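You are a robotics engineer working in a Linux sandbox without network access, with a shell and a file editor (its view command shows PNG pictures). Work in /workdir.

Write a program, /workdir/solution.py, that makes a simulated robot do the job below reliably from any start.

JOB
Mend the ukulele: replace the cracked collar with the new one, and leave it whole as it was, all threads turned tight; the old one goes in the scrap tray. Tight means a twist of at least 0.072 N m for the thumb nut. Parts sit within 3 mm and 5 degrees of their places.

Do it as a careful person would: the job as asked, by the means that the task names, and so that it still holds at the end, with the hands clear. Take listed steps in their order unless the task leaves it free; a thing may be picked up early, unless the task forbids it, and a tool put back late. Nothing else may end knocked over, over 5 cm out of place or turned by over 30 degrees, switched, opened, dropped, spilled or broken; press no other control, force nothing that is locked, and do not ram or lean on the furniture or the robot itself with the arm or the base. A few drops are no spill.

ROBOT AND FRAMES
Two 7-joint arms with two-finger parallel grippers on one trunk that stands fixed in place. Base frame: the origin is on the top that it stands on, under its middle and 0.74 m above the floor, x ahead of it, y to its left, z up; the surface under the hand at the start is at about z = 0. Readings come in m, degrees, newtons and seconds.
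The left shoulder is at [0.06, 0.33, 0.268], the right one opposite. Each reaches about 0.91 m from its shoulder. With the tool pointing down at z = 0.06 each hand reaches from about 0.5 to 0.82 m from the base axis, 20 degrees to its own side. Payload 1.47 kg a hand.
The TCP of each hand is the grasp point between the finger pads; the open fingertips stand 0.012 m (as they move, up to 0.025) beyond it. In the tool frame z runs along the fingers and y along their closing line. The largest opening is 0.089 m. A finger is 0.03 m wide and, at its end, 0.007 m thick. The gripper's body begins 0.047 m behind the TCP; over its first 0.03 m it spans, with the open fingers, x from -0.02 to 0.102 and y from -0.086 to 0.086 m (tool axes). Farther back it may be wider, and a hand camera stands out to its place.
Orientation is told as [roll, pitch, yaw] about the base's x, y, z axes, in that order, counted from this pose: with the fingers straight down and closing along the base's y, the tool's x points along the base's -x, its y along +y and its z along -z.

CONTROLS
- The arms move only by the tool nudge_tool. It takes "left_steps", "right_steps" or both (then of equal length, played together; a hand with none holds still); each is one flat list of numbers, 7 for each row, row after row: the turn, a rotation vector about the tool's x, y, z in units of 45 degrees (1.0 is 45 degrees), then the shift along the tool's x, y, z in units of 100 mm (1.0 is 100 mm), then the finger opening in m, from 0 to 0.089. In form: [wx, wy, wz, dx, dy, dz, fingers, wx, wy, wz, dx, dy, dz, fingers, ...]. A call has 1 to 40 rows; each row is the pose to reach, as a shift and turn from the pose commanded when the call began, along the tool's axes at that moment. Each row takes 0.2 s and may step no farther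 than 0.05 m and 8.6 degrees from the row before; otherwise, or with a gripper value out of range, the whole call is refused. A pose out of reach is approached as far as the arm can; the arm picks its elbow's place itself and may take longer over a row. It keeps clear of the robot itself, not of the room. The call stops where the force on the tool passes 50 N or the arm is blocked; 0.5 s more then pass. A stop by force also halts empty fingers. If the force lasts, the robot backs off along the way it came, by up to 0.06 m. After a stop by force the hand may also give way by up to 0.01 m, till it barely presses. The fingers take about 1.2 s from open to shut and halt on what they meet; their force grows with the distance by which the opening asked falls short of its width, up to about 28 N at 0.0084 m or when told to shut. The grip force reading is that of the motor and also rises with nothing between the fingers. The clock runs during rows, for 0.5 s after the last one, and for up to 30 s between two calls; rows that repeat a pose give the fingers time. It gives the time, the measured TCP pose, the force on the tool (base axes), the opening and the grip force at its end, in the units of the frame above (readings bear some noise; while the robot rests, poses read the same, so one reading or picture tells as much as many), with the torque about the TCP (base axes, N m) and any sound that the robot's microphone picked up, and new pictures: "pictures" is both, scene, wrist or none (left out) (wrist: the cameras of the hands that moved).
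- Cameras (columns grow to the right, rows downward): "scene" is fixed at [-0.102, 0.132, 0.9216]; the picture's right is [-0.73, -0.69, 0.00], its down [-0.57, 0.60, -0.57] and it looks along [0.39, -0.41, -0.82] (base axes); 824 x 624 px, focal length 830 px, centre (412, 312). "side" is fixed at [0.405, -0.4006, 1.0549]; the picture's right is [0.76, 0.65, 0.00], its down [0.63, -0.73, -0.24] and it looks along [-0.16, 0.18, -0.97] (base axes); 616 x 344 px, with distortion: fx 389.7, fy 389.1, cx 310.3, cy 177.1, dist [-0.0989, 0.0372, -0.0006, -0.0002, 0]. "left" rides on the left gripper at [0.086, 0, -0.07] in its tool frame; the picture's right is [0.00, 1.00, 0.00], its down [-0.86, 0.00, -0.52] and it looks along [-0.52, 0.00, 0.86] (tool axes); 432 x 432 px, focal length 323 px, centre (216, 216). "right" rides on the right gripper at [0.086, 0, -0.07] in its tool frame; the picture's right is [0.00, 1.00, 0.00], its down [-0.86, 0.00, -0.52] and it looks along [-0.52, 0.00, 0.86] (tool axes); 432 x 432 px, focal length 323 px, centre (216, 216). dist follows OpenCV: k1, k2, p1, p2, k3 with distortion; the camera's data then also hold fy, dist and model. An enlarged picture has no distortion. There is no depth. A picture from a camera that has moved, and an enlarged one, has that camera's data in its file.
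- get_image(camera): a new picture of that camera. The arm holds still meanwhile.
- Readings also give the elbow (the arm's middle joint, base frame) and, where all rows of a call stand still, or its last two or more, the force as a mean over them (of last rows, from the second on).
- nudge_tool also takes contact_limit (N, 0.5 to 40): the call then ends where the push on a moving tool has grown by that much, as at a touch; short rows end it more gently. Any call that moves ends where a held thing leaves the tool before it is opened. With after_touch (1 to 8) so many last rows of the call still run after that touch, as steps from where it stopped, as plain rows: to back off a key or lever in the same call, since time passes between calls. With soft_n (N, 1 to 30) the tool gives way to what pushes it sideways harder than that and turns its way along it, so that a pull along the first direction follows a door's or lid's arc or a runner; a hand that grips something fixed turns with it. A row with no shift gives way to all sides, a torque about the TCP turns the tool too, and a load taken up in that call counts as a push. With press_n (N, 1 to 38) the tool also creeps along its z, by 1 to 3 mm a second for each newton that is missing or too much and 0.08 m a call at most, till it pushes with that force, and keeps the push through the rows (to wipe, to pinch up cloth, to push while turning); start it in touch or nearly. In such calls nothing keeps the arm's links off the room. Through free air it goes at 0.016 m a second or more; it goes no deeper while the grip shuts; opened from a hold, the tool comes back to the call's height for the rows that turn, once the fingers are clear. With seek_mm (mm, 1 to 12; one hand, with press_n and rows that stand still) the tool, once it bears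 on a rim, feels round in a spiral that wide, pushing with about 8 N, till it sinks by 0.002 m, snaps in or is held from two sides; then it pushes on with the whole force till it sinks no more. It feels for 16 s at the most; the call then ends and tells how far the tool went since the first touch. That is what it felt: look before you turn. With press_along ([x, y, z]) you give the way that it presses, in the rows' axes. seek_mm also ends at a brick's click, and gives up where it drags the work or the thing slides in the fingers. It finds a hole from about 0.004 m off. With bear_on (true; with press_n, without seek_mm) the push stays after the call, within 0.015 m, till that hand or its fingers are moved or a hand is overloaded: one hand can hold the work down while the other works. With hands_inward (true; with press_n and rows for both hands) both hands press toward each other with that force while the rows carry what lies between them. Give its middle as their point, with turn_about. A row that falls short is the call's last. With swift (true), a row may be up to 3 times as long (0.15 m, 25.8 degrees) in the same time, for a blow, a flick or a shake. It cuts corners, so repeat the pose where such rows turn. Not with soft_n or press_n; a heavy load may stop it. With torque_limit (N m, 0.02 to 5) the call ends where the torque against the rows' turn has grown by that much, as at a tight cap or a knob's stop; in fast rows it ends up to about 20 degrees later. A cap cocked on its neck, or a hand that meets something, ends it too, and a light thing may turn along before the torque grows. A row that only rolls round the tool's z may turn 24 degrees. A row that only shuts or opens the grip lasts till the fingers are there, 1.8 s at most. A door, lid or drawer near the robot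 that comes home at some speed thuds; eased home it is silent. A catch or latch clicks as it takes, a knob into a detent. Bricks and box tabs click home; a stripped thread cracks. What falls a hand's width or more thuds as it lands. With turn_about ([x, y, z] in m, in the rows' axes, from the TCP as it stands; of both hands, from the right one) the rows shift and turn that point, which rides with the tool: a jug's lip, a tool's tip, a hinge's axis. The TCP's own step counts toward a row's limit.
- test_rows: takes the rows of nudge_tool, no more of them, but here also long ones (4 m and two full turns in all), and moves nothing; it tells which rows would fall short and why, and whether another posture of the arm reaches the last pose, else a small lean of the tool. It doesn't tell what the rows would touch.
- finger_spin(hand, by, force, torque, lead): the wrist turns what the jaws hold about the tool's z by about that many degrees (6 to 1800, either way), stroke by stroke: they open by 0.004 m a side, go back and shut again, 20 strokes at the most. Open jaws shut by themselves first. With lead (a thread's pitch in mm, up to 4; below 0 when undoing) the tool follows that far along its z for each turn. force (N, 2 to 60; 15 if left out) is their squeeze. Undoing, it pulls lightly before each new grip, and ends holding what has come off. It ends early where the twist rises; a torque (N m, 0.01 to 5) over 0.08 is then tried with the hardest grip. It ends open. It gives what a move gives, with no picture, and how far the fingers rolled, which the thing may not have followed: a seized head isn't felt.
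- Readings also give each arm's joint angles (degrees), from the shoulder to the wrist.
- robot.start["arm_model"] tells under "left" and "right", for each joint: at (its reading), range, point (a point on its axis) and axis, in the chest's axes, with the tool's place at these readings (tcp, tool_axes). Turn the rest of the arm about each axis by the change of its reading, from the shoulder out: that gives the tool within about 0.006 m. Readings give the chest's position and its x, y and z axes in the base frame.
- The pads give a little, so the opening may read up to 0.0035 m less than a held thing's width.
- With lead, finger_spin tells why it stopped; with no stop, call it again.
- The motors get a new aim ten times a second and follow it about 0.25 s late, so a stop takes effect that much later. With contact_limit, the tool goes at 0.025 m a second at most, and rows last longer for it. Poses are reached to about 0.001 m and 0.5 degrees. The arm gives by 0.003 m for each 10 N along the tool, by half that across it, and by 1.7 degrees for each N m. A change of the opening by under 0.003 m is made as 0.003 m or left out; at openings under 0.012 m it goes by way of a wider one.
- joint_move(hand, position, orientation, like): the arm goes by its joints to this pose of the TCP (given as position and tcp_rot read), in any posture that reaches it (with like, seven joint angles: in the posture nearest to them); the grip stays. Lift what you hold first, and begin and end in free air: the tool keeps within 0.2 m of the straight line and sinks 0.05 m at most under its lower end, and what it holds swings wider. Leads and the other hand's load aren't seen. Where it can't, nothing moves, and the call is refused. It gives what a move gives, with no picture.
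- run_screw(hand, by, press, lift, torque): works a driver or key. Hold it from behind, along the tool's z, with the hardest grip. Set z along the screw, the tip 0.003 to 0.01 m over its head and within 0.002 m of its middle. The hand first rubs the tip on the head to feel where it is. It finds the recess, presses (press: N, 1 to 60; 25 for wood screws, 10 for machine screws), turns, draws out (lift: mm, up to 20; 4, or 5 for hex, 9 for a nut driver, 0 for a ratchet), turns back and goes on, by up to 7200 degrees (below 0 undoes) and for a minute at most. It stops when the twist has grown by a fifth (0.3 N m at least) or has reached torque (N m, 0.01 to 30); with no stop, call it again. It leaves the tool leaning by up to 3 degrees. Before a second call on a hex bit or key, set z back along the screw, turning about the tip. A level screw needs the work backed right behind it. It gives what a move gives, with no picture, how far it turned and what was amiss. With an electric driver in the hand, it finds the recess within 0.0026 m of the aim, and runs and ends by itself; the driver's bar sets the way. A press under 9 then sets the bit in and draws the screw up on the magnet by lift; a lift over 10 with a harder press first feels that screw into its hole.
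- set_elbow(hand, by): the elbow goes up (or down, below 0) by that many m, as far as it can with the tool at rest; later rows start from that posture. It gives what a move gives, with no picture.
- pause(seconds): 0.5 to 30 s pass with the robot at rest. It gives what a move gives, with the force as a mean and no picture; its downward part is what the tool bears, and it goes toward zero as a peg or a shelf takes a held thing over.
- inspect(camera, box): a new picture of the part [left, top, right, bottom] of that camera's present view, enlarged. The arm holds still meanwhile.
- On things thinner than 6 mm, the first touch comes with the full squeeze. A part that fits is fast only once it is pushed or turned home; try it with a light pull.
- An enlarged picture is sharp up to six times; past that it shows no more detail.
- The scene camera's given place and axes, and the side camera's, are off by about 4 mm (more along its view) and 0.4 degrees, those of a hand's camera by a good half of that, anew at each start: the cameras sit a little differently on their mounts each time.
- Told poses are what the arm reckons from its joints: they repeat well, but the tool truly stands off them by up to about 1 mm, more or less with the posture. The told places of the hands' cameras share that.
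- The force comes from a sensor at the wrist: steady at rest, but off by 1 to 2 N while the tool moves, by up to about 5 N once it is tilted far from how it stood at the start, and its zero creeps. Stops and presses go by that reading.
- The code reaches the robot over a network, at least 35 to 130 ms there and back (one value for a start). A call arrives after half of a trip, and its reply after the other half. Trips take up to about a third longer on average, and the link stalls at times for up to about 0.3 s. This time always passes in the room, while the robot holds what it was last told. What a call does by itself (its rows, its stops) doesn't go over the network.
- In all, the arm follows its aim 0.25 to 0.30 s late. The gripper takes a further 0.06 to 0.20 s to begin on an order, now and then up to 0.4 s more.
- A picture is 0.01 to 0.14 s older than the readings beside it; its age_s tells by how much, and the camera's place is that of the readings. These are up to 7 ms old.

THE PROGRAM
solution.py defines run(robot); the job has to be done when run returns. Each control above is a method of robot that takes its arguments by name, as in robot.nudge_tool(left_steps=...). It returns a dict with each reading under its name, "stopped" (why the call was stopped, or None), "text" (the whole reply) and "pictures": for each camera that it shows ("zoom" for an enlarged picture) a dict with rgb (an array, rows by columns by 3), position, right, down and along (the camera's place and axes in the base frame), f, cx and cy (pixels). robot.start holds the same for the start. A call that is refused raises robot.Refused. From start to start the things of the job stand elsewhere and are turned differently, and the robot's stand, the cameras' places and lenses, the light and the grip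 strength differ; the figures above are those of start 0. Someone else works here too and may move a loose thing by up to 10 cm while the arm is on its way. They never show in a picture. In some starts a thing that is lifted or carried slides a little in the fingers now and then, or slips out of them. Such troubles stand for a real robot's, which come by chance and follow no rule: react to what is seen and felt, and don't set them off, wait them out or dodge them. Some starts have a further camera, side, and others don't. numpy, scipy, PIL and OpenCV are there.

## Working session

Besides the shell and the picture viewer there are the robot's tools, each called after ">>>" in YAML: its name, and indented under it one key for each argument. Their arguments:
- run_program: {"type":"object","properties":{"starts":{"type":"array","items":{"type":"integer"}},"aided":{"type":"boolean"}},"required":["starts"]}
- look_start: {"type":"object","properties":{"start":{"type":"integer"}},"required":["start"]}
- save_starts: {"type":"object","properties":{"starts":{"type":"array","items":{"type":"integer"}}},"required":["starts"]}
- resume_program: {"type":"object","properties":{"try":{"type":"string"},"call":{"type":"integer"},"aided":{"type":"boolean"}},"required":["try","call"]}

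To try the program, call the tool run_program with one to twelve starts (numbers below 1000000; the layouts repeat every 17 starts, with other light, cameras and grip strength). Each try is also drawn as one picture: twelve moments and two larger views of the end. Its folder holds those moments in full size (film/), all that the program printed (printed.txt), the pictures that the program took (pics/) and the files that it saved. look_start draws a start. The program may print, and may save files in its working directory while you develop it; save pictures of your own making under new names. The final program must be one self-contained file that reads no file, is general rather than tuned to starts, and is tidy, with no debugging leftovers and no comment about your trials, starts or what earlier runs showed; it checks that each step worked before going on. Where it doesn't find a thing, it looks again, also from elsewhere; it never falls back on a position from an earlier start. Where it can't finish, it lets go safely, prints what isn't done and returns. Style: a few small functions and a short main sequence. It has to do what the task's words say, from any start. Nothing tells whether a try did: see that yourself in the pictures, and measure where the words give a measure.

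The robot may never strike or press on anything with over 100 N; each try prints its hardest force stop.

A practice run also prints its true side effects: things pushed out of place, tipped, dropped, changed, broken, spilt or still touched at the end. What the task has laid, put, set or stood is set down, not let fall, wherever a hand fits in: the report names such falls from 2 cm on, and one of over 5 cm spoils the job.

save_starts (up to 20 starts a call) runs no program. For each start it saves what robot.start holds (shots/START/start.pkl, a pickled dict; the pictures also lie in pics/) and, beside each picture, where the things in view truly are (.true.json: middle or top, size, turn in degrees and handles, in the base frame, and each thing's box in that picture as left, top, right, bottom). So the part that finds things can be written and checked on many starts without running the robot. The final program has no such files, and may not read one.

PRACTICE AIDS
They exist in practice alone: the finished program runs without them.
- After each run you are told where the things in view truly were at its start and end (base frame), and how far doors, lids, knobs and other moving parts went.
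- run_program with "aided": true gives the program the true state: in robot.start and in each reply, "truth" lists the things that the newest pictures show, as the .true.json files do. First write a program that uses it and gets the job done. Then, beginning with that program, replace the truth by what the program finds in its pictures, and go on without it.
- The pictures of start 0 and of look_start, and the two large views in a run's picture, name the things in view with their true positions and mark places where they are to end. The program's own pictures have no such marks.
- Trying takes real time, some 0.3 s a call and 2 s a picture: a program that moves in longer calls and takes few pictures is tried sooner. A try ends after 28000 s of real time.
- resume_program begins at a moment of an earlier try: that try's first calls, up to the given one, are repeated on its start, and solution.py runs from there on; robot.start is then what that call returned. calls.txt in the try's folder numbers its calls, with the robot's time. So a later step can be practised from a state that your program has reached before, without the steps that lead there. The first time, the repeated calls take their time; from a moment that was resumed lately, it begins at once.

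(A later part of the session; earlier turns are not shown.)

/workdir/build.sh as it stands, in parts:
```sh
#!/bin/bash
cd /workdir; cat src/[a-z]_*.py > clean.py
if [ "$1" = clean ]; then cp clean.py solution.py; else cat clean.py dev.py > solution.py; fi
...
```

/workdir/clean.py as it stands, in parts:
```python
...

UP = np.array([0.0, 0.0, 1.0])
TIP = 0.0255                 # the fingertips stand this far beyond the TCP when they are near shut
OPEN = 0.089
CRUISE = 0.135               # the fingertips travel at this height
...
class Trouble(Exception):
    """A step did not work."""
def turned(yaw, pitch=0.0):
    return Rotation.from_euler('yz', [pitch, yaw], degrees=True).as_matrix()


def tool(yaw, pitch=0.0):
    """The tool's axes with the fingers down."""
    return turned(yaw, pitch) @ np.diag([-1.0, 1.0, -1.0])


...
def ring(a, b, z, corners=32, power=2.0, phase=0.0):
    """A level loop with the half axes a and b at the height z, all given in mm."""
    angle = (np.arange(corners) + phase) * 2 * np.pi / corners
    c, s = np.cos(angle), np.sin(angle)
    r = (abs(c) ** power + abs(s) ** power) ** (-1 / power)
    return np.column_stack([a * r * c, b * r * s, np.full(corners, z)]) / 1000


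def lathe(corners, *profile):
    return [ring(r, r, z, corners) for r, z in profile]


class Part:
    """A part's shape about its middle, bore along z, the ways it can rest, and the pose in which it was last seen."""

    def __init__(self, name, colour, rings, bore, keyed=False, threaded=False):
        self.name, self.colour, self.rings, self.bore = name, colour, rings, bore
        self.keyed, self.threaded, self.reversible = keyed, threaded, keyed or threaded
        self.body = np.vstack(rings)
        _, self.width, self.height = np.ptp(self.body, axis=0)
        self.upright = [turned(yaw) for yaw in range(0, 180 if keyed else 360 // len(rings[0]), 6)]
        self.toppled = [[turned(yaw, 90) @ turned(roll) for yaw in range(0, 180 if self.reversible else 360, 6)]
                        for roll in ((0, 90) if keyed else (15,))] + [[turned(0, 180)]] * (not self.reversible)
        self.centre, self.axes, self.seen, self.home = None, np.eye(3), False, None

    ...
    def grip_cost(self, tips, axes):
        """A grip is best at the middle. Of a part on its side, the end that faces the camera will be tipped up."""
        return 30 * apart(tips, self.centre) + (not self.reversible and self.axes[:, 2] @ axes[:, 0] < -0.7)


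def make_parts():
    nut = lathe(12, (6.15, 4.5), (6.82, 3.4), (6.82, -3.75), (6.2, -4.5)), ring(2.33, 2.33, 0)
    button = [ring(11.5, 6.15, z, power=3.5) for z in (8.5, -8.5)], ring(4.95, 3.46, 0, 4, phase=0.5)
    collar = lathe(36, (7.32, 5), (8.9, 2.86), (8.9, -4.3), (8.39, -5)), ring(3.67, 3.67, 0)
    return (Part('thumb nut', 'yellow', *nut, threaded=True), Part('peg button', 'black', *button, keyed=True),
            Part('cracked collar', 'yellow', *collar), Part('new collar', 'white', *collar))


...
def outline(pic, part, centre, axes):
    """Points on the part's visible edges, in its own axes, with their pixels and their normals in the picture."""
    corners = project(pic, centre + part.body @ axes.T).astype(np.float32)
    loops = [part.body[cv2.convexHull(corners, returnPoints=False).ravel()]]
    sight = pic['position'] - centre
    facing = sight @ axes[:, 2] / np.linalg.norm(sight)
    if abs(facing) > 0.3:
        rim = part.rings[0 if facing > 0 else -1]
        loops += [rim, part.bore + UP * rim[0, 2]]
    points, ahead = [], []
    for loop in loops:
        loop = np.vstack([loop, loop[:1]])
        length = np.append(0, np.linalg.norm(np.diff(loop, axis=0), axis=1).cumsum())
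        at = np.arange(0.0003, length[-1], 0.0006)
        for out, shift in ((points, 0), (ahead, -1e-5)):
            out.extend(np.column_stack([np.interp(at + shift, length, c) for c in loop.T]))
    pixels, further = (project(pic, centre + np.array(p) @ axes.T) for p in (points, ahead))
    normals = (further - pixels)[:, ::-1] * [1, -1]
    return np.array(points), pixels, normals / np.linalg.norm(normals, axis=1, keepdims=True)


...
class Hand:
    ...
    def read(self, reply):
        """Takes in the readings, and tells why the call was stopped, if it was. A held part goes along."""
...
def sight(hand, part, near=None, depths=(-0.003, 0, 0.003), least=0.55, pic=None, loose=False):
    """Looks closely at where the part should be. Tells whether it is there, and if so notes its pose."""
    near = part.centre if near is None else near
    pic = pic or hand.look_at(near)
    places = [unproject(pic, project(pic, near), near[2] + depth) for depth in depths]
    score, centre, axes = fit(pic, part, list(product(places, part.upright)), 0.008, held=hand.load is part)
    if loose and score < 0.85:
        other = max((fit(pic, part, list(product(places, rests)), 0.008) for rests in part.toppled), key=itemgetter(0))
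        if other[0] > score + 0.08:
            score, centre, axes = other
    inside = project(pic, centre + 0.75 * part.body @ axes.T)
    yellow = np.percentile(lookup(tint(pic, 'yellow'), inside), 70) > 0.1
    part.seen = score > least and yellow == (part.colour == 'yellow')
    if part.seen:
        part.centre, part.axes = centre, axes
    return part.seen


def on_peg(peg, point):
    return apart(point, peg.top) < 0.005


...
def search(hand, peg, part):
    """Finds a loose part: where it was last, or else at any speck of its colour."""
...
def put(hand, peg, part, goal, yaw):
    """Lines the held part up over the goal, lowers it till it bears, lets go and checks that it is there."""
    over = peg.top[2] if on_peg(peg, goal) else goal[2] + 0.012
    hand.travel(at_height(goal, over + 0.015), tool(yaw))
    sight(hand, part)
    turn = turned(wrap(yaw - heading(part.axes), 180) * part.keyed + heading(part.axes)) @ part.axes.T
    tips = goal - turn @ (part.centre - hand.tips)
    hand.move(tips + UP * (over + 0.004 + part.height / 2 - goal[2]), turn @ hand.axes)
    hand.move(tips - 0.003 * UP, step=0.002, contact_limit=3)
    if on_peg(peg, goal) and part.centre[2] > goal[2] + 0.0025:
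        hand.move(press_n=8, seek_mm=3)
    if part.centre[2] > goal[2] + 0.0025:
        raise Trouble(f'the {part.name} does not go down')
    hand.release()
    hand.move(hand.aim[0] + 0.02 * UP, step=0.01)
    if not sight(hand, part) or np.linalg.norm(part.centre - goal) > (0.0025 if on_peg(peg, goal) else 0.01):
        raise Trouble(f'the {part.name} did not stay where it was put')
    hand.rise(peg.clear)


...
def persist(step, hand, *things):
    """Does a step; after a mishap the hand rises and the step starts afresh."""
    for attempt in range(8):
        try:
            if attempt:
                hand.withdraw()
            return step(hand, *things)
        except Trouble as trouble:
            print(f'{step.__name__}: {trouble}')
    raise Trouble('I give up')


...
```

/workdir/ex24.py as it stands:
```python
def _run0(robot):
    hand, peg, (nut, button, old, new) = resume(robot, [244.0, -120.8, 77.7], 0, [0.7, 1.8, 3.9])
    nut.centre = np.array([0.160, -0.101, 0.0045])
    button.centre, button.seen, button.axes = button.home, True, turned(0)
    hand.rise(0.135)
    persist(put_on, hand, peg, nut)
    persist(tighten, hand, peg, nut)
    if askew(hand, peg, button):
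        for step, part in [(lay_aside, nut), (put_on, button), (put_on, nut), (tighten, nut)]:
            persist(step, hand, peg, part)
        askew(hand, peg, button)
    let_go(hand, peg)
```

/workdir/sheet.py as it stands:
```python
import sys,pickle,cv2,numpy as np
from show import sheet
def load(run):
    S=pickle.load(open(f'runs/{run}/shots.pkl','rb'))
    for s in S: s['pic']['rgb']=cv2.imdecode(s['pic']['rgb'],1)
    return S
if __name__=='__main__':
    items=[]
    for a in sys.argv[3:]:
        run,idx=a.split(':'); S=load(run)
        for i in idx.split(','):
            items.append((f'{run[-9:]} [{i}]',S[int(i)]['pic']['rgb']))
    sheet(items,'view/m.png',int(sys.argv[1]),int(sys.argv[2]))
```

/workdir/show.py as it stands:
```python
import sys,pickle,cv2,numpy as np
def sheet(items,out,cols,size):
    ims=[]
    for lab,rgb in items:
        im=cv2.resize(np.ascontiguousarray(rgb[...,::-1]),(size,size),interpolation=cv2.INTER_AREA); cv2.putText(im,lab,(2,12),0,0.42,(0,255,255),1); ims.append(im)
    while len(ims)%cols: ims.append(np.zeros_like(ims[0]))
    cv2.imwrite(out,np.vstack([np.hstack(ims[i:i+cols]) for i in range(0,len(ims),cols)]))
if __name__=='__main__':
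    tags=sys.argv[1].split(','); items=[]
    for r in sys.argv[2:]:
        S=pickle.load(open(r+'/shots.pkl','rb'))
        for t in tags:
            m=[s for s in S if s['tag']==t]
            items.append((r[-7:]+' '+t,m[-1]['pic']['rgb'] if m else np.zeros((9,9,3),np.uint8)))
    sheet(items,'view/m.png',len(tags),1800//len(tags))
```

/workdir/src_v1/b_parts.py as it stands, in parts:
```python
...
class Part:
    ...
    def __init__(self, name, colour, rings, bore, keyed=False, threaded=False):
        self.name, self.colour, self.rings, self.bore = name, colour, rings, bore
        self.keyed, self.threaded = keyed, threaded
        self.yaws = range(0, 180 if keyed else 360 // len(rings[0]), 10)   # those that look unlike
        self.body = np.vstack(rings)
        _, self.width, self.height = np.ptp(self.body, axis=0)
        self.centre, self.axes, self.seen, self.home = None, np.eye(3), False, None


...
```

View /workdir/view/m.png

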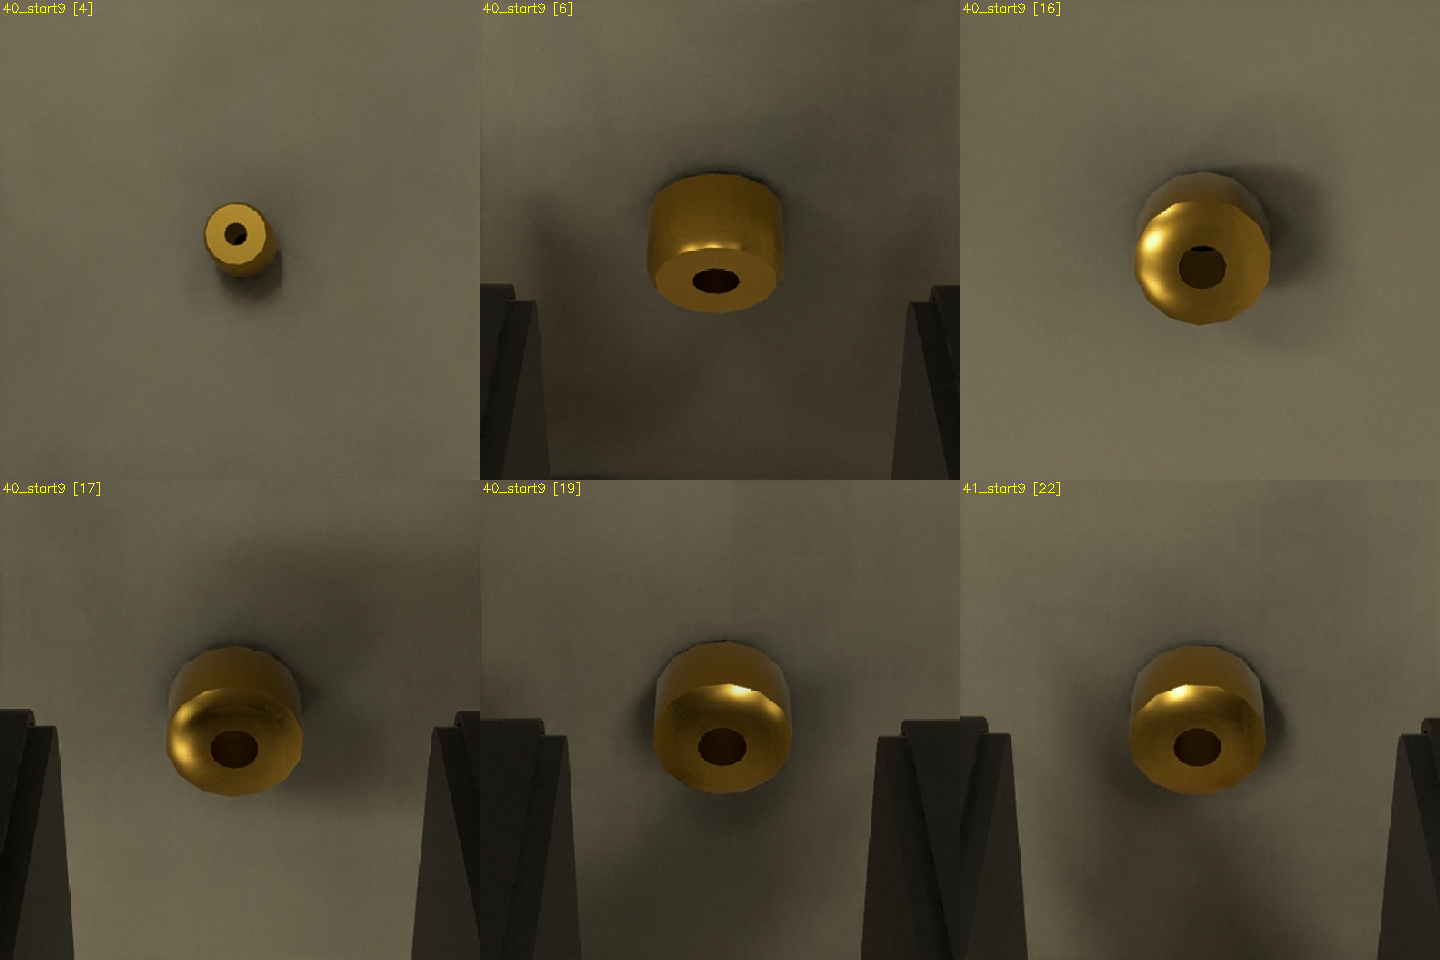

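```bash
cd /workdir; cat > t_flip.py <<'EOF'
import sys, glob, numpy as np
from sheet import load
import clean as C
from clean import *
src = open('clean.py').read().replace("part.bore + UP * rim[0, 2]]", "part.bore + UP * np.sign(facing) * part.height / 2]")
ns = {}; exec(src, ns)
nut = ns['Part']('thumb nut', 'yellow', lathe(12, (6.15, 4.5), (6.82, 3.4), (6.2, -4.5), (6.82, -3.75)), ring(2.33, 2.33, 0))
fit = ns['fit']
flip = [a @ turned(0, 180) for a in nut.upright]
for run in sys.argv[1:]:
    S = load(run); out = []
    for i, s in enumerate(S):
        fs = [f for f in s['fits'] if f[0] == 'thumb nut']
        if not fs or len(fs) > 2 or fs[0][2] < 0.62 or (len(fs) > 1 and fs[1][2] > fs[0][2] + 0.08): continue
        c = fs[0][3]
        if c[2] > 0.03 and not fs[0][1] and 'all' not in run and not run.startswith('041'): continue
        a = fit(s['pic'], nut, list(product([c], nut.upright)), 0.002, fs[0][1])[0]
        b = fit(s['pic'], nut, list(product([c], flip)), 0.002, fs[0][1])[0]
        out.append(f"[{i}{'h' if fs[0][1] else ''} d{np.linalg.norm(c - s['pic']['position']):.2f}] {a:.2f}/{b:.2f}")
    print(run, ' '.join(out[:22]))
EOF
python3 t_flip.py 040_start9 041_start9 039_start9 030_start12 030_start16 030_start2 030_start8 032_start0 032_start1 032_start2
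```

```text
040_start9 [3 d0.45] 0.92/0.91 [4 d0.46] 0.93/0.90 [5 d0.19] 0.88/0.89 [6 d0.14] 0.88/0.82 [14 d0.46] 0.76/0.86 [15 d0.47] 0.72/0.84 [16 d0.21] 0.75/0.89 [17 d0.15] 0.81/0.82 [18h d0.13] 0.67/0.78 [19 d0.14] 0.83/0.90
041_start9 [2 d0.43] 0.77/0.89 [3 d0.43] 0.79/0.89 [4 d0.35] 0.75/0.82 [5 d0.36] 0.83/0.85 [6 d0.37] 0.84/0.84 [7 d0.37] 0.76/0.76 [8 d0.37] 0.79/0.80 [19 d0.44] 0.73/0.88 [20 d0.43] 0.73/0.88 [21 d0.21] 0.72/0.89 [22 d0.15] 0.79/0.88 [23h d0.13] 0.74/0.74 [24 d0.14] 0.69/0.81 [25 d0.15] 0.70/0.82 [26 d0.14] 0.69/0.81 [27 d0.14] 0.71/0.81 [28h d0.13] 0.70/0.75 [29 d0.15] 0.70/0.79 [30 d0.15] 0.72/0.83 [31 d0.14] 0.68/0.79 [32 d0.14] 0.69/0.80 [33h d0.13] 0.70/0.77
039_start9 [3 d0.45] 0.92/0.90 [4 d0.46] 0.92/0.90 [5 d0.19] 0.88/0.88 [6 d0.14] 0.86/0.80
030_start12 [13h d0.13] 0.87/0.65 [14 d0.14] 0.93/0.87 [47 d0.44] 0.86/0.91 [48 d0.45] 0.87/0.89 [49 d0.21] 0.87/0.90 [50 d0.14] 0.90/0.88 [51h d0.12] 0.80/0.64
030_start16 [14h d0.13] 0.81/0.70 [15 d0.14] 0.88/0.86 [41 d0.45] 0.92/0.90 [42 d0.46] 0.92/0.87 [43 d0.21] 0.89/0.87 [46 d0.48] 0.89/0.73 [47 d0.49] 0.90/0.81 [48 d0.21] 0.92/0.87 [49 d0.14] 0.88/0.84 [50h d0.13] 0.75/0.62
030_start2 [12h d0.13] 0.83/0.63 [13 d0.14] 0.92/0.88 [39 d0.45] 0.86/0.89 [40 d0.46] 0.87/0.89 [41 d0.21] 0.92/0.90 [42 d0.14] 0.93/0.87 [43h d0.13] 0.82/0.63
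030_start8 [14h d0.13] 0.80/0.65 [15 d0.14] 0.91/0.86 [44 d0.44] 0.84/0.93 [45 d0.44] 0.85/0.93 [46 d0.21] 0.87/0.88 [47 d0.14] 0.91/0.86 [48h d0.13] 0.84/0.68
032_start0 [14h d0.13] 0.81/0.71 [15 d0.15] 0.90/0.86 [41 d0.44] 0.93/0.93 [42 d0.44] 0.92/0.91 [43 d0.21] 0.92/0.88 [44 d0.15] 0.88/0.86 [45h d0.13] 0.79/0.75
032_start1 [14h d0.13] 0.81/0.71 [15 d0.14] 0.88/0.89 [41 d0.45] 0.91/0.88 [42 d0.46] 0.91/0.87 [43 d0.21] 0.92/0.88 [44 d0.14] 0.86/0.88 [45h d0.13] 0.77/0.63
032_start2 [16 d0.45] 0.88/0.91 [17 d0.46] 0.91/0.89 [18 d0.21] 0.94/0.90 [19 d0.15] 0.94/0.89 [20h d0.14] 0.84/0.64 [23 d0.46] 0.86/0.89 [24 d0.47] 0.87/0.88 [25 d0.21] 0.92/0.90 [26 d0.14] 0.92/0.87 [27h d0.13] 0.85/0.62 [28 d0.14] 0.92/0.86 [72 d0.46] 0.90/0.88 [73 d0.45] 0.91/0.90 [74 d0.21] 0.93/0.89 [75 d0.14] 0.92/0.83 [76h d0.13] 0.81/0.65
```

```bash
cd /workdir; for r in runs/03[3-9]_start9 runs/040_start9 runs/032_start2 runs/030_start8 runs/030_start16; do echo $r; grep -E "sight peg button|TOPPLED|tip_up|slipped" $r/log.txt | cut -c1-130 | head -24; done | head -110
```

```text
runs/033_start9
 360.2   #13 [3] sight peg button  True [0.93] [389.2, -150.2, 8.5] yaw 74.9 tilt 0.0 
 363.3   #15 [4] sight peg button  True [0.9] [389.0, -150.4, 8.5] yaw 74.9 tilt 0.0 
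 373.6   #20 [5] sight peg button  True [0.88] [390.4, -151.3, 8.6] yaw 74.8 tilt 0.0 
 378.9   #22 [6] sight peg button  True [0.91] [389.8, -151.3, 8.7] yaw 74.9 tilt 0.0 
 391.6   #29 [7] sight peg button held True [0.8] [260.0, 21.0, 41.3] yaw 90.0 tilt 0.5 [0.6, 0.3, -6.3]
 400.3   #34 [8] sight peg button  True [0.91] [259.7, 20.0, 8.5] yaw -270.0 tilt 0.0 
 413.5   #42 [10] sight peg button  True [0.9] [259.7, 21.8, 8.5] yaw -269.8 tilt 0.0 
 416.7   #44 [11] sight peg button  True [0.87] [259.6, 21.4, 8.5] yaw 89.8 tilt 0.0 
 423.4   #49 [12] sight peg button  True [0.95] [259.0, 20.3, 8.5] yaw -270.0 tilt 0.0 
 428.7   #51 [13] sight peg button  True [0.94] [259.4, 19.6, 8.5] yaw 89.8 tilt 0.0 
 436.6 #54 tip_up peg button
 455.6 TOPPLED peg button
 467.7   #74 [16] sight peg button  False [0.44, 0.56, 0.58] [166.4, 37.2, 48.5] yaw -159.5 tilt 90.0 
 467.7   #75 [17] sight peg button  True [0.43, 0.67, 0.87] [154.0, 48.5, 6.2] yaw 0.2 tilt 90.0 
 478.1   #77 [18] sight peg button  True [0.42, 0.64, 0.86] [153.8, 48.4, 6.2] yaw -186.3 tilt 90.0 
 487.0   #82 [19] sight peg button  True [0.37, 0.43, 0.95] [153.8, 45.0, 6.2] yaw -186.2 tilt 90.0 
 495.3   #84 [20] sight peg button  True [0.15, 0.22, 0.96] [154.5, 45.3, 6.3] yaw -184.1 tilt 90.0 
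 507.0 #87 tip_up peg button
 531.8   #102 [22] sight peg button  True [0.88] [146.1, -33.4, 8.5] yaw -217.0 tilt 0.0 
 534.9   #104 [23] sight peg button  True [0.91] [145.8, -33.5, 8.5] yaw -216.8 tilt 0.1 
 541.3   #109 [24] sight peg button  True [0.9] [146.6, -35.1, 8.5] yaw -217.0 tilt 0.0 
 547.0   #111 [25] sight peg button  True [0.92] [146.5, -35.7, 8.7] yaw -216.6 tilt 0.0 
 561.5   #118 [26] sight peg button held True [0.8] [373.4, -42.5, 41.5] yaw -225.1 tilt 0.5 [-9.0, -0.4, -6.7]
 570.7   #123 [27] sight peg button  True [0.92] [380.1, -50.2, 9.2] yaw -224.9 tilt 0.0 
runs/034_start9
 927.9 #30 tip_up new collar
1016.4 #80 tip_up new collar
runs/035_start9
 928.0 #30 tip_up new collar
 939.1 TROUBLE in tip_up something is in the way of the fingers
runs/036_start9
 931.1 #30 tip_up new collar
 983.0 #59 tip_up new collar
1031.7 #86 tip_up new collar
runs/037_start9
1146.6 #39 tip_up thumb nut
1158.8 TROUBLE in tip_up something is in the way of the fingers
1602.9 TROUBLE in search the thumb nut slipped out
1602.9 TROUBLE in pick the thumb nut slipped out
runs/038_start9
1129.8 #25 tip_up thumb nut
1148.9 TOPPLED thumb nut
1181.0 #57 tip_up thumb nut
1296.7 #131 tip_up thumb nut
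1315.5 TOPPLED thumb nut
1347.5 #163 tip_up thumb nut
1456.3 #233 tip_up thumb nut
1475.0 TOPPLED thumb nut
1507.7 #266 tip_up thumb nut
runs/039_start9
1600.3 #25 tip_up thumb nut
1619.1 TOPPLED thumb nut
runs/040_start9
1599.9 #25 tip_up thumb nut
1618.3 TOPPLED thumb nut
1647.4 #57 tip_up thumb nut
1781.2   #132 [32] sight peg button  True [0.95] [379.7, -49.0, 8.5] yaw -224.8 tilt 0.0 
1784.8   #134 [33] sight peg button  True [0.88] [379.5, -49.2, 8.5] yaw -224.6 tilt 0.0 
1792.8   #139 [34] sight peg button  True [0.93] [379.9, -50.8, 8.5] yaw -224.6 tilt 0.0 
1799.5   #141 [35] sight peg button  True [0.93] [380.1, -50.7, 9.2] yaw -224.6 tilt 0.0 
1814.7   #148 [36] sight peg button held True [0.75] [244.7, -120.6, 98.3] yaw 0.1 tilt 0.2 [-0.7, -0.3, -6.0]
1825.7   #153 [37] sight peg button  True [0.82] [244.2, -120.7, 60.7] yaw -0.3 tilt 0.0 
1832.7   #158 [38] sight peg button  True [0.88] [244.2, -120.5, 60.7] yaw -0.0 tilt 0.0 
1837.2   #160 [39] sight peg button  True [0.83] [244.3, -120.6, 60.8] yaw -0.1 tilt 0.0 
1846.9   #166 [40] sight peg button  True [0.85] [244.4, -120.9, 60.7] yaw 9.0 tilt 0.0 
1858.0   #172 [41] sight peg button  True [0.82] [244.0, -120.8, 60.8] yaw -189.4 tilt 0.0 
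runs/032_start2
 260.7 TROUBLE in put the thumb nut slipped out
 260.7 TROUBLE in lay_aside the thumb nut slipped out
 298.8 TROUBLE in put the thumb nut slipped out
 298.8 TROUBLE in lay_aside the thumb nut slipped out
 357.0   #134 [30] sight peg button  True [0.87] [258.2, -196.4, 61.0] yaw 45.3 tilt 0.0 
 359.6   #136 [31] sight peg button  True [0.82] [258.4, -196.4, 61.0] yaw 45.4 tilt 0.0 
 370.8 TROUBLE in put the peg button slipped out
 370.8 TROUBLE in lay_aside the peg button slipped out
 378.5   #152 [34] sight peg button  True [0.52, 0.8, 0.87] [382.1, -136.2, 6.2] yaw -106.2 tilt 90.0 
 381.5   #154 [35] sight peg button  True [0.43, 0.68, 0.58] [383.5, -134.3, 11.5] yaw 62.5 tilt 90.0 
 390.9   #159 [36] sight peg button  True [0.45, 0.65, 0.8] [384.8, -132.7, 7.8] yaw -1.0 tilt 90.0 
 396.7   #161 [37] sight peg button  True [0.19, 0.13, 0.93] [382.1, -136.1, 6.7] yaw 51.3 tilt 90.0 
 406.0 TROUBLE in pick the peg button slipped out
 406.0 TROUBLE in lay_aside the peg button slipped out
 417.6   #176 [40] sight peg button  True [0.87] [422.0, -157.9, 8.5] yaw 60.3 tilt 0.0 
 419.7   #178 [41] sight peg button  True [0.88] [422.5, -157.9, 8.5] yaw 60.4 tilt 0.0 
 424.5   #183 [42] sight peg button  True [0.91] [422.2, -158.7, 9.6] yaw 60.3 tilt 0.0 
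 429.1   #185 [43] sight peg button  True [0.91] [422.3, -158.4, 9.2] yaw 60.1 tilt 0.0 
 440.5 TROUBLE in put the peg button slipped out
 440.5 TROUBLE in lay_aside the peg button slipped out
 447.0   #201 [46] sight peg button  True [0.94] [416.5, -137.1, 8.5] yaw -265.5 tilt 0.0 
 449.0   #203 [47] sight peg button  True [0.94] [416.5, -136.7, 8.5] yaw -265.6 tilt 0.1 
 455.1   #208 [48] sight peg button  True [0.92] [416.7, -138.0, 9.0] yaw -265.5 tilt 0.0 
 459.8   #210 [49] sight peg button  True [0.9] [416.9, -137.7, 9.0] yaw -265.4 tilt 0.0 
runs/030_start8
 260.6   #76 [17] sight peg button  True [0.85] [243.6, -170.4, 61.7] yaw -0.0 tilt 0.0 
 264.6   #78 [18] sight peg button  True [0.8] [243.6, -170.4, 61.8] yaw -0.0 tilt 0.0 
 276.6   #85 [19] sight peg button held True [0.73] [160.2, -139.3, 41.2] yaw -0.0 tilt 0.3 [-0.2, 0.5, -5.7]
 286.3   #90 [20] sight peg button  True [0.91] [160.1, -139.6, 9.4] yaw -0.2 tilt 0.0 
 366.7   #152 [37] sight peg button  True [0.86] [159.9, -138.6, 8.5] yaw -0.1 tilt 0.0 
 371.9   #154 [38] sight peg button  True [0.91] [159.8, -138.5, 8.5] yaw 0.1 tilt 0.1 
 378.2   #159 [39] sight peg button  True [0.93] [160.3, -139.6, 9.4] yaw -0.0 tilt 0.0 
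 386.1   #161 [40] sight peg button  True [0.91] [160.4, -139.8, 9.4] yaw -0.2 tilt 0.0 
 397.8   #168 [41] sight peg button held True [0.71] [245.4, -170.2, 98.6] yaw -0.6 tilt 0.2 [-0.7, 0.3, -5.7]
 409.1   #173 [42] sight peg button  True [0.83] [243.6, -170.2, 61.6] yaw -0.3 tilt 0.0 
runs/030_start16
 265.2   #71 [17] sight peg button  True [0.84] [294.6, -171.1, 61.0] yaw 0.7 tilt 0.0 
 269.7   #73 [18] sight peg button  True [0.82] [294.6, -171.2, 60.9] yaw 0.5 tilt 0.0 
 282.3   #80 [19] sight peg button held True [0.79] [199.7, -90.7, 41.5] yaw 44.7 tilt 0.8 [-0.3, -0.2, -6.5]
 292.9   #85 [20] sight peg button  True [0.91] [199.8, -91.4, 8.8] yaw 45.3 tilt 0.0 
 361.4   #141 [34] sight peg button  True [0.87] [199.9, -91.6, 8.5] yaw 44.9 tilt 0.0 
 366.2   #143 [35] sight peg button  True [0.86] [199.8, -91.5, 8.5] yaw 45.3 tilt 0.0 
```

```bash
cd /workdir; python3 sheet.py 4 380 033_start9:5,12,13,19,20,24,25,27 032_start2:31,37,43,49
```

```text
(no output)
```

View /workdir/view/m.png

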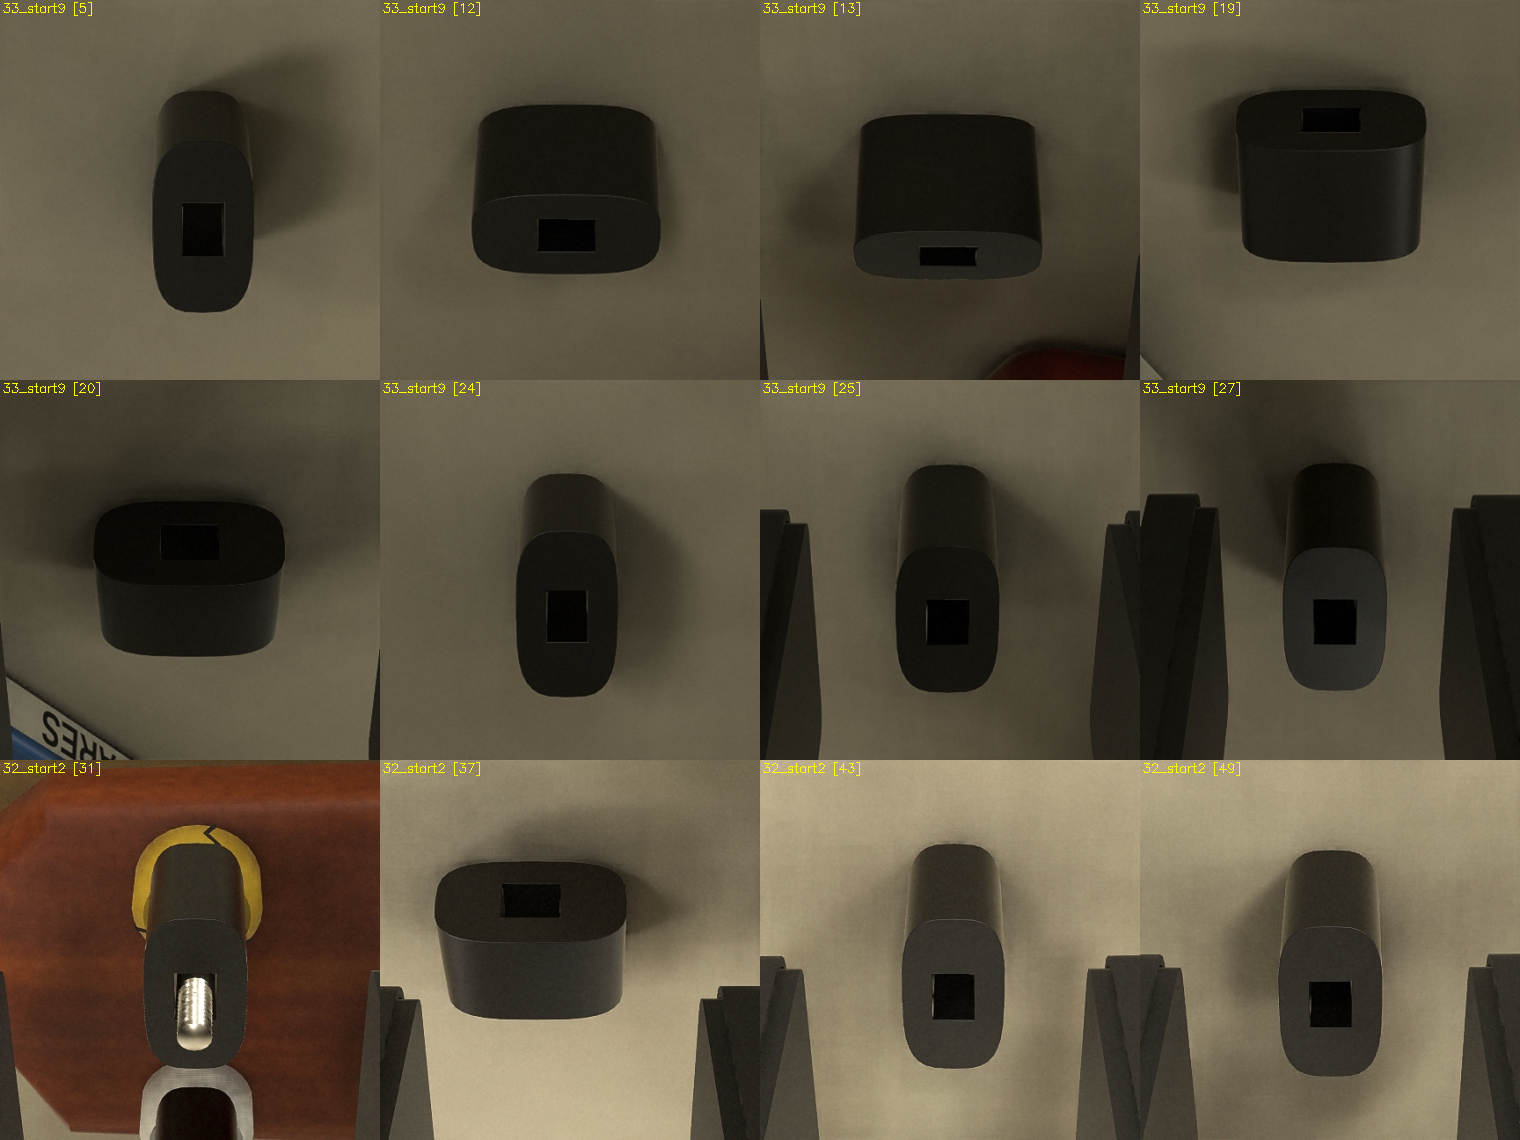

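```bash
cd /workdir; python3 - <<'EOF'
import glob,re
for r in sorted(glob.glob('runs/02[5-9]*')+glob.glob('runs/03[0-2]*')+['runs/041_start9']):
    try: L=open(r+'/log.txt').read().split('\n')
    except: continue
    for i,l in enumerate(L):
        m=re.search(r'put thumb nut \[.*, (7\d\.\d)\]',l)
        if not m: continue
        goal=float(m[1]); off=None; out=[]
        for k in L[i+1:i+14]:
            if 'held' in k and 'sight' in k: off=float(k.strip().rstrip(']').split(',')[-1])
            n=re.search(r"nudge_tool \{'(contact_limit|press_n).*?\}  \[.*?, .*?, (.*?)\]",k)
            if n and off is not None: out.append((n[1][:5],round(float(n[2])-25.5-off-goal,1),'stopped' in k))
            if 'sight' in k and 'held' not in k: out.append(round(float(re.search(r'\] \[.*?, .*?, (.*?)\]',k)[1])-goal,1)); break
        print(r[5:],out)
EOF
```

```text
030_start12 [('conta', 2.4, True), 0.0]
030_start16 [('conta', 1.8, True), 0.3]
030_start2 [('conta', -0.9, True), 0.1]
030_start8 [('conta', -0.6, True), -0.2]
031_start12 [('conta', 0.3, True), 0.4]
032_start0 [('conta', 0.3, True), 0.4]
032_start1 [('conta', 0.1, True), 0.1]
032_start2 [('conta', -0.2, True), -0.2]
041_start9 [('conta', 3.1, True), ('press', -4.2, True), -3.8]
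041_start9 [('conta', -3.4, False), -3.9]
041_start9 [('conta', -3.3, False), -3.3]
041_start9 [('conta', -2.9, False), -3.4]
041_start9 [('conta', -3.1, False), -3.3]
041_start9 [('conta', -2.8, False), -3.2]
041_start9 [('conta', -3.7, False), -3.4]
041_start9 [('conta', -3.3, False), -3.3]
```

```bash
cd /workdir; grep -E "sight new" runs/036_start9/log.txt | cut -c1-130 | head -24
```

```text
 903.0   #18 [4] sight new collar  True [0.67, 0.69, 0.97] [152.3, 43.8, 5.0] yaw -1.4 tilt 180.0 
 906.4   #20 [5] sight new collar  True [0.66, 0.57, 0.97] [152.3, 43.6, 5.0] yaw -0.2 tilt 180.0 
 915.1   #25 [6] sight new collar  True [0.68, 0.42, 0.96] [153.0, 40.8, 5.0] yaw -5.2 tilt 180.0 
 922.0   #27 [7] sight new collar  True [0.72, 0.32, 0.85] [152.9, 41.3, 5.2] yaw 28.6 tilt 180.0 
 956.1   #45 [9] sight new collar  True [0.67, 0.71, 0.94] [149.7, -219.7, 5.0] yaw -7.0 tilt 180.0 
 960.2   #47 [10] sight new collar  True [0.72, 0.59, 0.95] [149.4, -219.7, 5.0] yaw -0.6 tilt 180.0 
 967.6   #54 [11] sight new collar  True [0.71, 0.66, 0.93] [150.3, -221.1, 5.0] yaw -2.8 tilt 180.0 
 974.0   #56 [12] sight new collar  True [0.72, 0.55, 0.9] [150.3, -221.6, 5.0] yaw 4.5 tilt 180.0 
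1005.6   #74 [14] sight new collar  True [0.41, 0.94, 0.41] [285.3, 34.4, 8.9] yaw -160.6 tilt 90.0 
1009.4   #76 [15] sight new collar  True [0.4, 0.92, 0.41] [285.2, 34.2, 8.9] yaw -161.1 tilt 90.0 
1015.8   #81 [16] sight new collar  True [0.64, 0.91, 0.66] [283.8, 32.6, 8.9] yaw -160.7 tilt 90.0 
1022.0   #83 [17] sight new collar  True [0.68, 0.91, 0.61] [284.0, 32.3, 8.9] yaw -160.7 tilt 90.0 
1056.6   #101 [19] sight new collar  True [0.85, 0.76, 0.78] [171.7, -220.2, 5.0] yaw 3.5 tilt 0.0 
1060.5   #103 [20] sight new collar  True [0.85, 0.41, 0.76] [171.4, -220.1, 5.0] yaw -0.4 tilt 0.0 
1071.1   #108 [21] sight new collar  True [0.85, 0.65, 0.82] [173.0, -222.4, 5.0] yaw 7.8 tilt 0.0 
1077.4   #110 [22] sight new collar  True [0.9] [172.7, -222.5, 5.0] yaw 4.9 tilt 0.0 
1092.6   #117 [23] sight new collar held True [0.74] [160.8, -169.7, 34.8] yaw -2.1 tilt 0.5 [-0.9, -0.2, -3.2]
1100.3   #122 [24] sight new collar  True [0.92] [160.0, -169.9, 5.0] yaw 2.3 tilt 0.0 
```

```bash
cd /workdir; cp -r src src_v3; python3 - <<'EOF'
import re
def sub(f, a, b):
    s = open('src/' + f).read(); assert s.count(a) == 1, (f, a, s.count(a)); open('src/' + f, 'w').write(s.replace(a, b))
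sub('b_parts.py', '''    """A part's shape about its middle, bore along z, the ways it can rest, and the pose in which it was last seen."""
''', '''    """A part's shape, the ways it can rest, and the pose in which it was last seen.

    The shape is given about the middle, with the bore along z. The first ring is the rim that shows from above and the
    last one the rim that shows from below. A keyed part is alike at both ends.
    """
''')
sub('b_parts.py', '''        self.keyed, self.threaded, self.reversible = keyed, threaded, keyed or threaded
''', '''        self.keyed, self.threaded = keyed, threaded
''')
sub('b_parts.py', '''range(0, 180 if self.reversible else 360, 6)]
                        for roll in ((0, 90) if keyed else (15,))] + [[turned(0, 180)]] * (not self.reversible)
''', '''range(0, 180 if keyed else 360, 6)]
                        for roll in ((0, 90) if keyed else (15,))]
        if not keyed:
            self.toppled.append([axes @ OVER for axes in self.upright])
''')
sub('b_parts.py', "(not self.reversible and self.axes", "(not self.keyed and self.axes")
sub('b_parts.py', "(6.82, -3.75), (6.2, -4.5))", "(6.2, -4.5), (6.82, -3.75))")
sub('c_fit.py', '''        rim = part.rings[0 if facing > 0 else -1]
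        loops += [rim, part.bore + UP * rim[0, 2]]
''', '''        loops += [part.rings[0 if facing > 0 else -1], part.bore + UP * np.sign(facing) * part.height / 2]
''')
sub('a_head.py', "UP = np.array([0.0, 0.0, 1.0])\n", "UP = np.array([0.0, 0.0, 1.0])\nOVER = np.diag([-1.0, 1.0, -1.0])   # turns a thing upside down\n")
sub('a_head.py', "turned(yaw, pitch) @ np.diag([-1.0, 1.0, -1.0])", "turned(yaw, pitch) @ OVER")
sub('f_look.py', '''    if part.seen:
        part.centre, part.axes = centre, axes
''', '''    if part.threaded and axes[:, 2] @ part.axes[:, 2] < -0.5:   # the nut's ends look too alike to go by the picture
        axes = axes @ OVER
    if part.seen:
        part.centre, part.axes = centre, axes
''')
sub('g_steps.py', '''        raise Trouble(f'the {part.name} does not go down')
''', '''        raise Trouble(f'the {part.name} does not go down')
    if part.threaded and on_peg(peg, goal) and part.centre[2] < goal[2] - 0.002:
        part.axes = part.axes @ OVER
        raise Trouble(f'the {part.name} does not catch its thread, so it is upside down')
''')
sub('g_steps.py', "for attempt in range(8):", "for attempt in range(10):")
EOF
./build.sh; grep -n "nut middle\|^  *#.*JM" runs/041_start9/log.txt | tail -2; tail -3 runs/041_start9/calls.txt; cat clean.py dev.py exp_base.py ex24.py > solution.py
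```

```text
776 clean.py
1198 2196.7 s nudge_tool
1199 2198.2 s nudge_tool
1200 2198.3 s inspect
```

>>> resume_program:
  try: "040_start9"
  call: 1012
  aided: true

```text
start 9: the program ran to its end; ended at 2075 s after 105 calls; force stops 0; side effects: koa nut0 is still touched; picture: runs/042_start9/film.png
truly, at the start (base frame, m): collar middle [0.215, 0.111, 0.009], turned -70.0 degrees; peg button middle [0.244, -0.121, 0.06], turned -90.0 degrees; collar middle [0.286, -0.121, 0.047], turned -90.0 degrees; peg button middle [0.286, -0.121, 0.06], turned -90.0 degrees; collar middle [0.244, -0.07, 0.047], turned -90.0 degrees; peg button middle [0.244, -0.07, 0.06], turned -90.0 degrees; collar middle [0.286, -0.07, 0.047], turned -90.0 degrees; peg button middle [0.286, -0.07, 0.06], turned -90.0 degrees; thumb nut middle [0.244, -0.121, 0.073], turned -90.0 degrees; thumb nut middle [0.286, -0.121, 0.073], turned -90.0 degrees; thumb nut middle [0.244, -0.07, 0.073], turned -90.0 degrees; thumb nut middle [0.286, -0.07, 0.073], turned -90.0 degrees; cracked collar middle [0.244, -0.121, 0.047], turned -90.0 degrees; koa scrap top [0.372, 0.068, 0.004], turned -110.0 degrees; leaflet middle [0.557, -0.123, 0.133], turned -93.0 degrees; scrap tray middle [0.372, 0.068, 0.01], turned -110.0 degrees
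truly, at the end (base frame, m): collar middle [0.244, -0.121, 0.047], turned 176.0 degrees; peg button middle [0.244, -0.121, 0.061], turned -99.0 degrees; collar middle [0.286, -0.121, 0.047], turned -90.0 degrees; peg button middle [0.286, -0.121, 0.06], turned -90.0 degrees; collar middle [0.244, -0.07, 0.047], turned -90.0 degrees; peg button middle [0.244, -0.07, 0.06], turned -90.0 degrees; collar middle [0.286, -0.07, 0.047], turned -90.0 degrees; peg button middle [0.286, -0.07, 0.06], turned -90.0 degrees; thumb nut middle [0.202, 0.009, 0.042], turned -129.0 degrees; thumb nut middle [0.286, -0.121, 0.073], turned -90.0 degrees; thumb nut middle [0.244, -0.07, 0.073], turned -90.0 degrees; thumb nut middle [0.286, -0.07, 0.073], turned -90.0 degrees; blue tray middle [0.215, 0.111, 0.005], turned -70.0 degrees; scrap tray middle [0.372, 0.068, 0.01], turned -110.0 degrees; wax tin middle [0.305, -0.705, 0.017], turned -102.0 degrees; carton of strings middle [0.305, 0.35, 0.028], turned -87.0 degrees
put_on: the thumb nut does not catch its thread, so it is upside down
put_on: something is in the way of the fingers
put_on: something is in the way of the fingers
put_on: something is in the way of the fingers
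put_on: something is in the way of the fingers
put_on: something is in the way of the fingers
put_on: something is in the way of the fingers
put_on: something is in the way of the fingers
put_on: something is in the way of the fingers
put_on: something is in the way of the fingers
Traceback (most recent call last):
  File "solution.py", line 836, in run
    try: _run0(_Proxy(robot))
         ~~~~~^^^^^^^^^^^^^^^
  File "solution.py", line 879, in _run0
    persist(put_on, hand, peg, nut)
    ~~~~~~~^^^^^^^^^^^^^^^^^^^^^^^^
  File "solution.py", line 726, in persist
    raise Trouble('I give up')
<run_path>.Trouble: I give up
```

```bash
cd /workdir; grep -v "err \[" runs/042_start9/log.txt | cut -c1-200 | head -70
```

```text
1867.8 #4 put_on thumb nut
1867.8 #4 pick thumb nut
1867.8 #4 search thumb nut
1870.6   #6 JM left 2.8s [20, 13, 29, 87, 17, 102, -130] [303.8, -49.9, 331.6] [0.7, 0.1, -0.3] [0.1, 31.2, 0.2] None
1872.5   #9 [2] sight thumb nut  True [0.81, 0.61, 0.88] [165.4, -96.2, 25.9] yaw 8.3 tilt 0.0 
1876.0   #11 [3] sight thumb nut  True [0.72, 0.64, 0.88] [159.4, -98.3, 6.2] yaw 0.3 tilt 180.0 
1879.4   #13 [4] sight thumb nut  True [0.81, 0.55, 0.78] [244.6, -67.5, 91.7] yaw -3.8 tilt 0.0 
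1879.4   #14 [5] sight thumb nut  True [0.81, 0.61, 0.83] [285.5, -119.3, 75.5] yaw 22.3 tilt 0.0 
1879.4   #15 [6] sight thumb nut  True [0.8, 0.57, 0.84] [285.9, -68.6, 74.3] yaw 13.8 tilt 0.0 
1879.4   #16 [7] sight thumb nut  True [0.75, 0.67, 0.75] [353.1, 46.4, 91.1] yaw 21.0 tilt 0.0 
1889.6   #18 [8] sight thumb nut  True [0.79, 0.55, 0.79] [353.5, 54.9, 87.9] yaw 6.1 tilt 0.0 
1892.5   #20 [9] sight thumb nut  False [0.2, 0.34, 0.22] [240.2, -35.9, 6.6] yaw -270.0 tilt 90.0 
1892.5   #21 [10] sight thumb nut  False [0.11, 0.32, 0.15] [237.1, -107.1, 43.9] yaw 3.0 tilt 90.0 
1892.5   #22 [11] sight thumb nut  False [0.28, 0.39, 0.31] [264.6, -115.0, 45.3] yaw -91.3 tilt 90.0 
1892.5   #23 [12] sight thumb nut  False [0.28, 0.44, 0.27] [239.7, -136.7, 40.8] yaw -106.8 tilt 90.0 
1892.5   #24 [13] sight thumb nut  False [0.29, 0.57, 0.32] [285.6, -153.2, 57.8] yaw 0.3 tilt 90.0 
1892.5   #25 [14] sight thumb nut  False [0.24, 0.45, 0.3] [299.0, -40.5, 21.2] yaw 0.4 tilt 90.0 
1892.5   #26 [15] sight thumb nut  False [0.14, 0.3, 0.21] [188.2, -312.3, 41.6] yaw -56.8 tilt 90.0 
1892.5   #27 [16] sight thumb nut  False [0.05, 0.26, 0.13] [226.3, -286.4, 81.6] yaw -178.6 tilt 90.0 
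1892.5   #28 [17] sight thumb nut  False [0.19, 0.36, 0.24] [240.9, -182.1, 6.6] yaw -180.3 tilt 90.0 
1919.0   #30 JM left 26.5s [23, 37, 49, 63, 2, 104, -111] [303.0, -150.5, 331.4] [-0.1, -0.5, -0.5] [0.3, 31.0, 0.2] None
1920.1   #33 [19] sight thumb nut  True [0.77, 0.66, 0.85] [159.6, -98.6, 4.5] yaw 14.5 tilt 180.0 
1924.3   #35 [20] sight thumb nut  True [0.78, 0.59, 0.78] [159.4, -98.7, 4.5] yaw 24.1 tilt 0.0 
1927.3 #36 roomiest [159.4, -98.7, 4.5]
1927.3    pose [159.4, -98.7, 4.5] [0.0, 0.0, 0.0] -21
1929.8   #38 JM left 2.5s [68, -1, 8, 129, 0, 51, -124] [159.8, -98.6, 160.4] [0.4, 0.1, -0.1] [0.2, 0.0, -20.7] None
1931.4   #40 [21] sight thumb nut  True [0.73, 0.47, 0.89] [159.0, -100.2, 5.7] yaw 2.6 tilt 180.0 
1938.2 #41 nudge_tool {'contact_limit': 5}  [159.4, -99.8, 49.1] [0.2, 0.0, -20.7] gap 0.0312 F [0.0, 1.0, 1.2] 
1938.2   #42 [22] sight thumb nut  True [0.78, 0.68, 0.88] [159.3, -100.6, 5.0] yaw 20.7 tilt 180.0 
1942.7 #43 nudge_tool {'contact_limit': 5}  [159.6, -100.6, 28.5] [0.2, 0.0, -24.2] gap 0.0312 F [0.3, 0.9, 1.2] 
1947.2   #45 J [73, 3, 4, 132, 0, 45, -127] [159.4, -100.6, 124.9] [0.2, 0.0, -24.2] 11
1947.2 #45 put thumb nut [244.0, -120.8, 77.7]
1949.7   #47 JM left 1.4s [67, 8, 1, 119, 0, 53, -112] [244.4, -120.7, 160.0] [0.4, 0.1, -0.5] [0.1, 0.0, -0.2] None
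1950.9   #49 [23] sight thumb nut held True [0.71] [244.6, -120.6, 94.9] yaw 16.0 tilt 1.4 [-0.5, -0.2, -2.4]
1954.6 #51 nudge_tool {'contact_limit': 3}  [243.2, -120.8, 97.5] [0.0, -1.4, -0.2] gap 0.0131 F [0.3, 0.8, 1.4] 
1954.6 TROUBLE in put the thumb nut does not catch its thread, so it is upside down
1954.6 TROUBLE in put_on the thumb nut does not catch its thread, so it is upside down
1955.9 #52 put_on thumb nut
1955.9 #52 tip_up thumb nut
1955.9 #52 roomiest
1955.9    pose [170.0, -40.0, 12.0] [-210.0, 120.0, 0.0] -13
1958.4   #54 JM left 2.5s [72, -11, 2, 140, 1, 50, -121] [170.3, -40.0, 160.2] [0.3, -0.0, -0.3] [-0.1, 0.1, -13.7] None
1961.8   #56 J [59, 23, -7, 108, 32, 95, -153] [190.1, -44.9, 150.3] [-0.3, 52.0, -13.8] 8
1966.1 #57 nudge_tool {'contact_limit': 5}  [190.0, -44.8, 70.3] [-0.2, 51.6, -13.7] gap 0.0131 F [-0.2, 1.9, 2.2] stopped in row 19 (left hand): the force on the tool changed
1966.1 TROUBLE in tip_up something is in the way of the fingers
1966.1 TROUBLE in put_on something is in the way of the fingers
1968.4   #58 J [73, -11, 1, 140, 0, 50, -120] [170.5, -40.6, 161.1] [0.0, -0.1, -13.3] 8
1968.4 #58 put_on thumb nut
1968.4 #58 tip_up thumb nut
1968.4 #58 roomiest
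1968.4    pose [200.0, 0.0, 12.0] [-180.0, 160.0, 0.0] -27
1970.9   #60 JM left 2.5s [66, -16, 0, 146, 0, 50, -140] [200.6, 0.1, 160.6] [0.6, 0.1, 0.1] [-0.3, -0.1, -27.1] None
1974.3   #62 J [57, 26, -7, 103, 21, 101, -163] [218.1, -9.3, 150.7] [-0.4, 52.1, -27.4] 8
1978.9 #63 nudge_tool {'contact_limit': 5}  [217.9, -8.9, 63.5] [-0.5, 51.9, -27.5] gap 0.0131 F [-0.5, 1.8, 2.8] stopped in row 20 (left hand): the force on the tool changed
1978.9 TROUBLE in tip_up something is in the way of the fingers
1978.9 TROUBLE in put_on something is in the way of the fingers
1981.2   #64 J [67, -16, 0, 146, 0, 51, -140] [199.5, -0.2, 160.1] [-0.1, 0.0, -27.1] 8
1981.2 #64 put_on thumb nut
1981.2 #64 tip_up thumb nut
1981.2 #64 roomiest
1981.2    pose [210.0, 10.0, 12.0] [-170.0, 170.0, 0.0] -25
1983.3   #66 JM left 2.1s [66, -17, -1, 147, 0, 51, -140] [210.4, 10.4, 160.6] [0.4, 0.4, 0.1] [-0.1, 0.0, -24.7] None
1986.7   #68 J [59, 25, -11, 104, 22, 102, -164] [228.3, 1.7, 149.9] [0.0, 52.2, -24.9] 8
1991.6 #69 nudge_tool {'contact_limit': 5}  [228.7, 1.8, 56.2] [0.1, 52.1, -24.9] gap 0.0131 F [-0.3, 1.9, 2.8] stopped in row 22 (left hand): the force on the tool changed
1991.6 TROUBLE in tip_up something is in the way of the fingers
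1991.6 TROUBLE in put_on something is in the way of the fingers
1993.9   #70 J [69, -17, -4, 146, -2, 51, -139] [210.1, 9.6, 160.6] [0.1, -0.1, -24.7] 8
1993.9 #70 put_on thumb nut
1993.9 #70 tip_up thumb nut
1993.9 #70 roomiest
```

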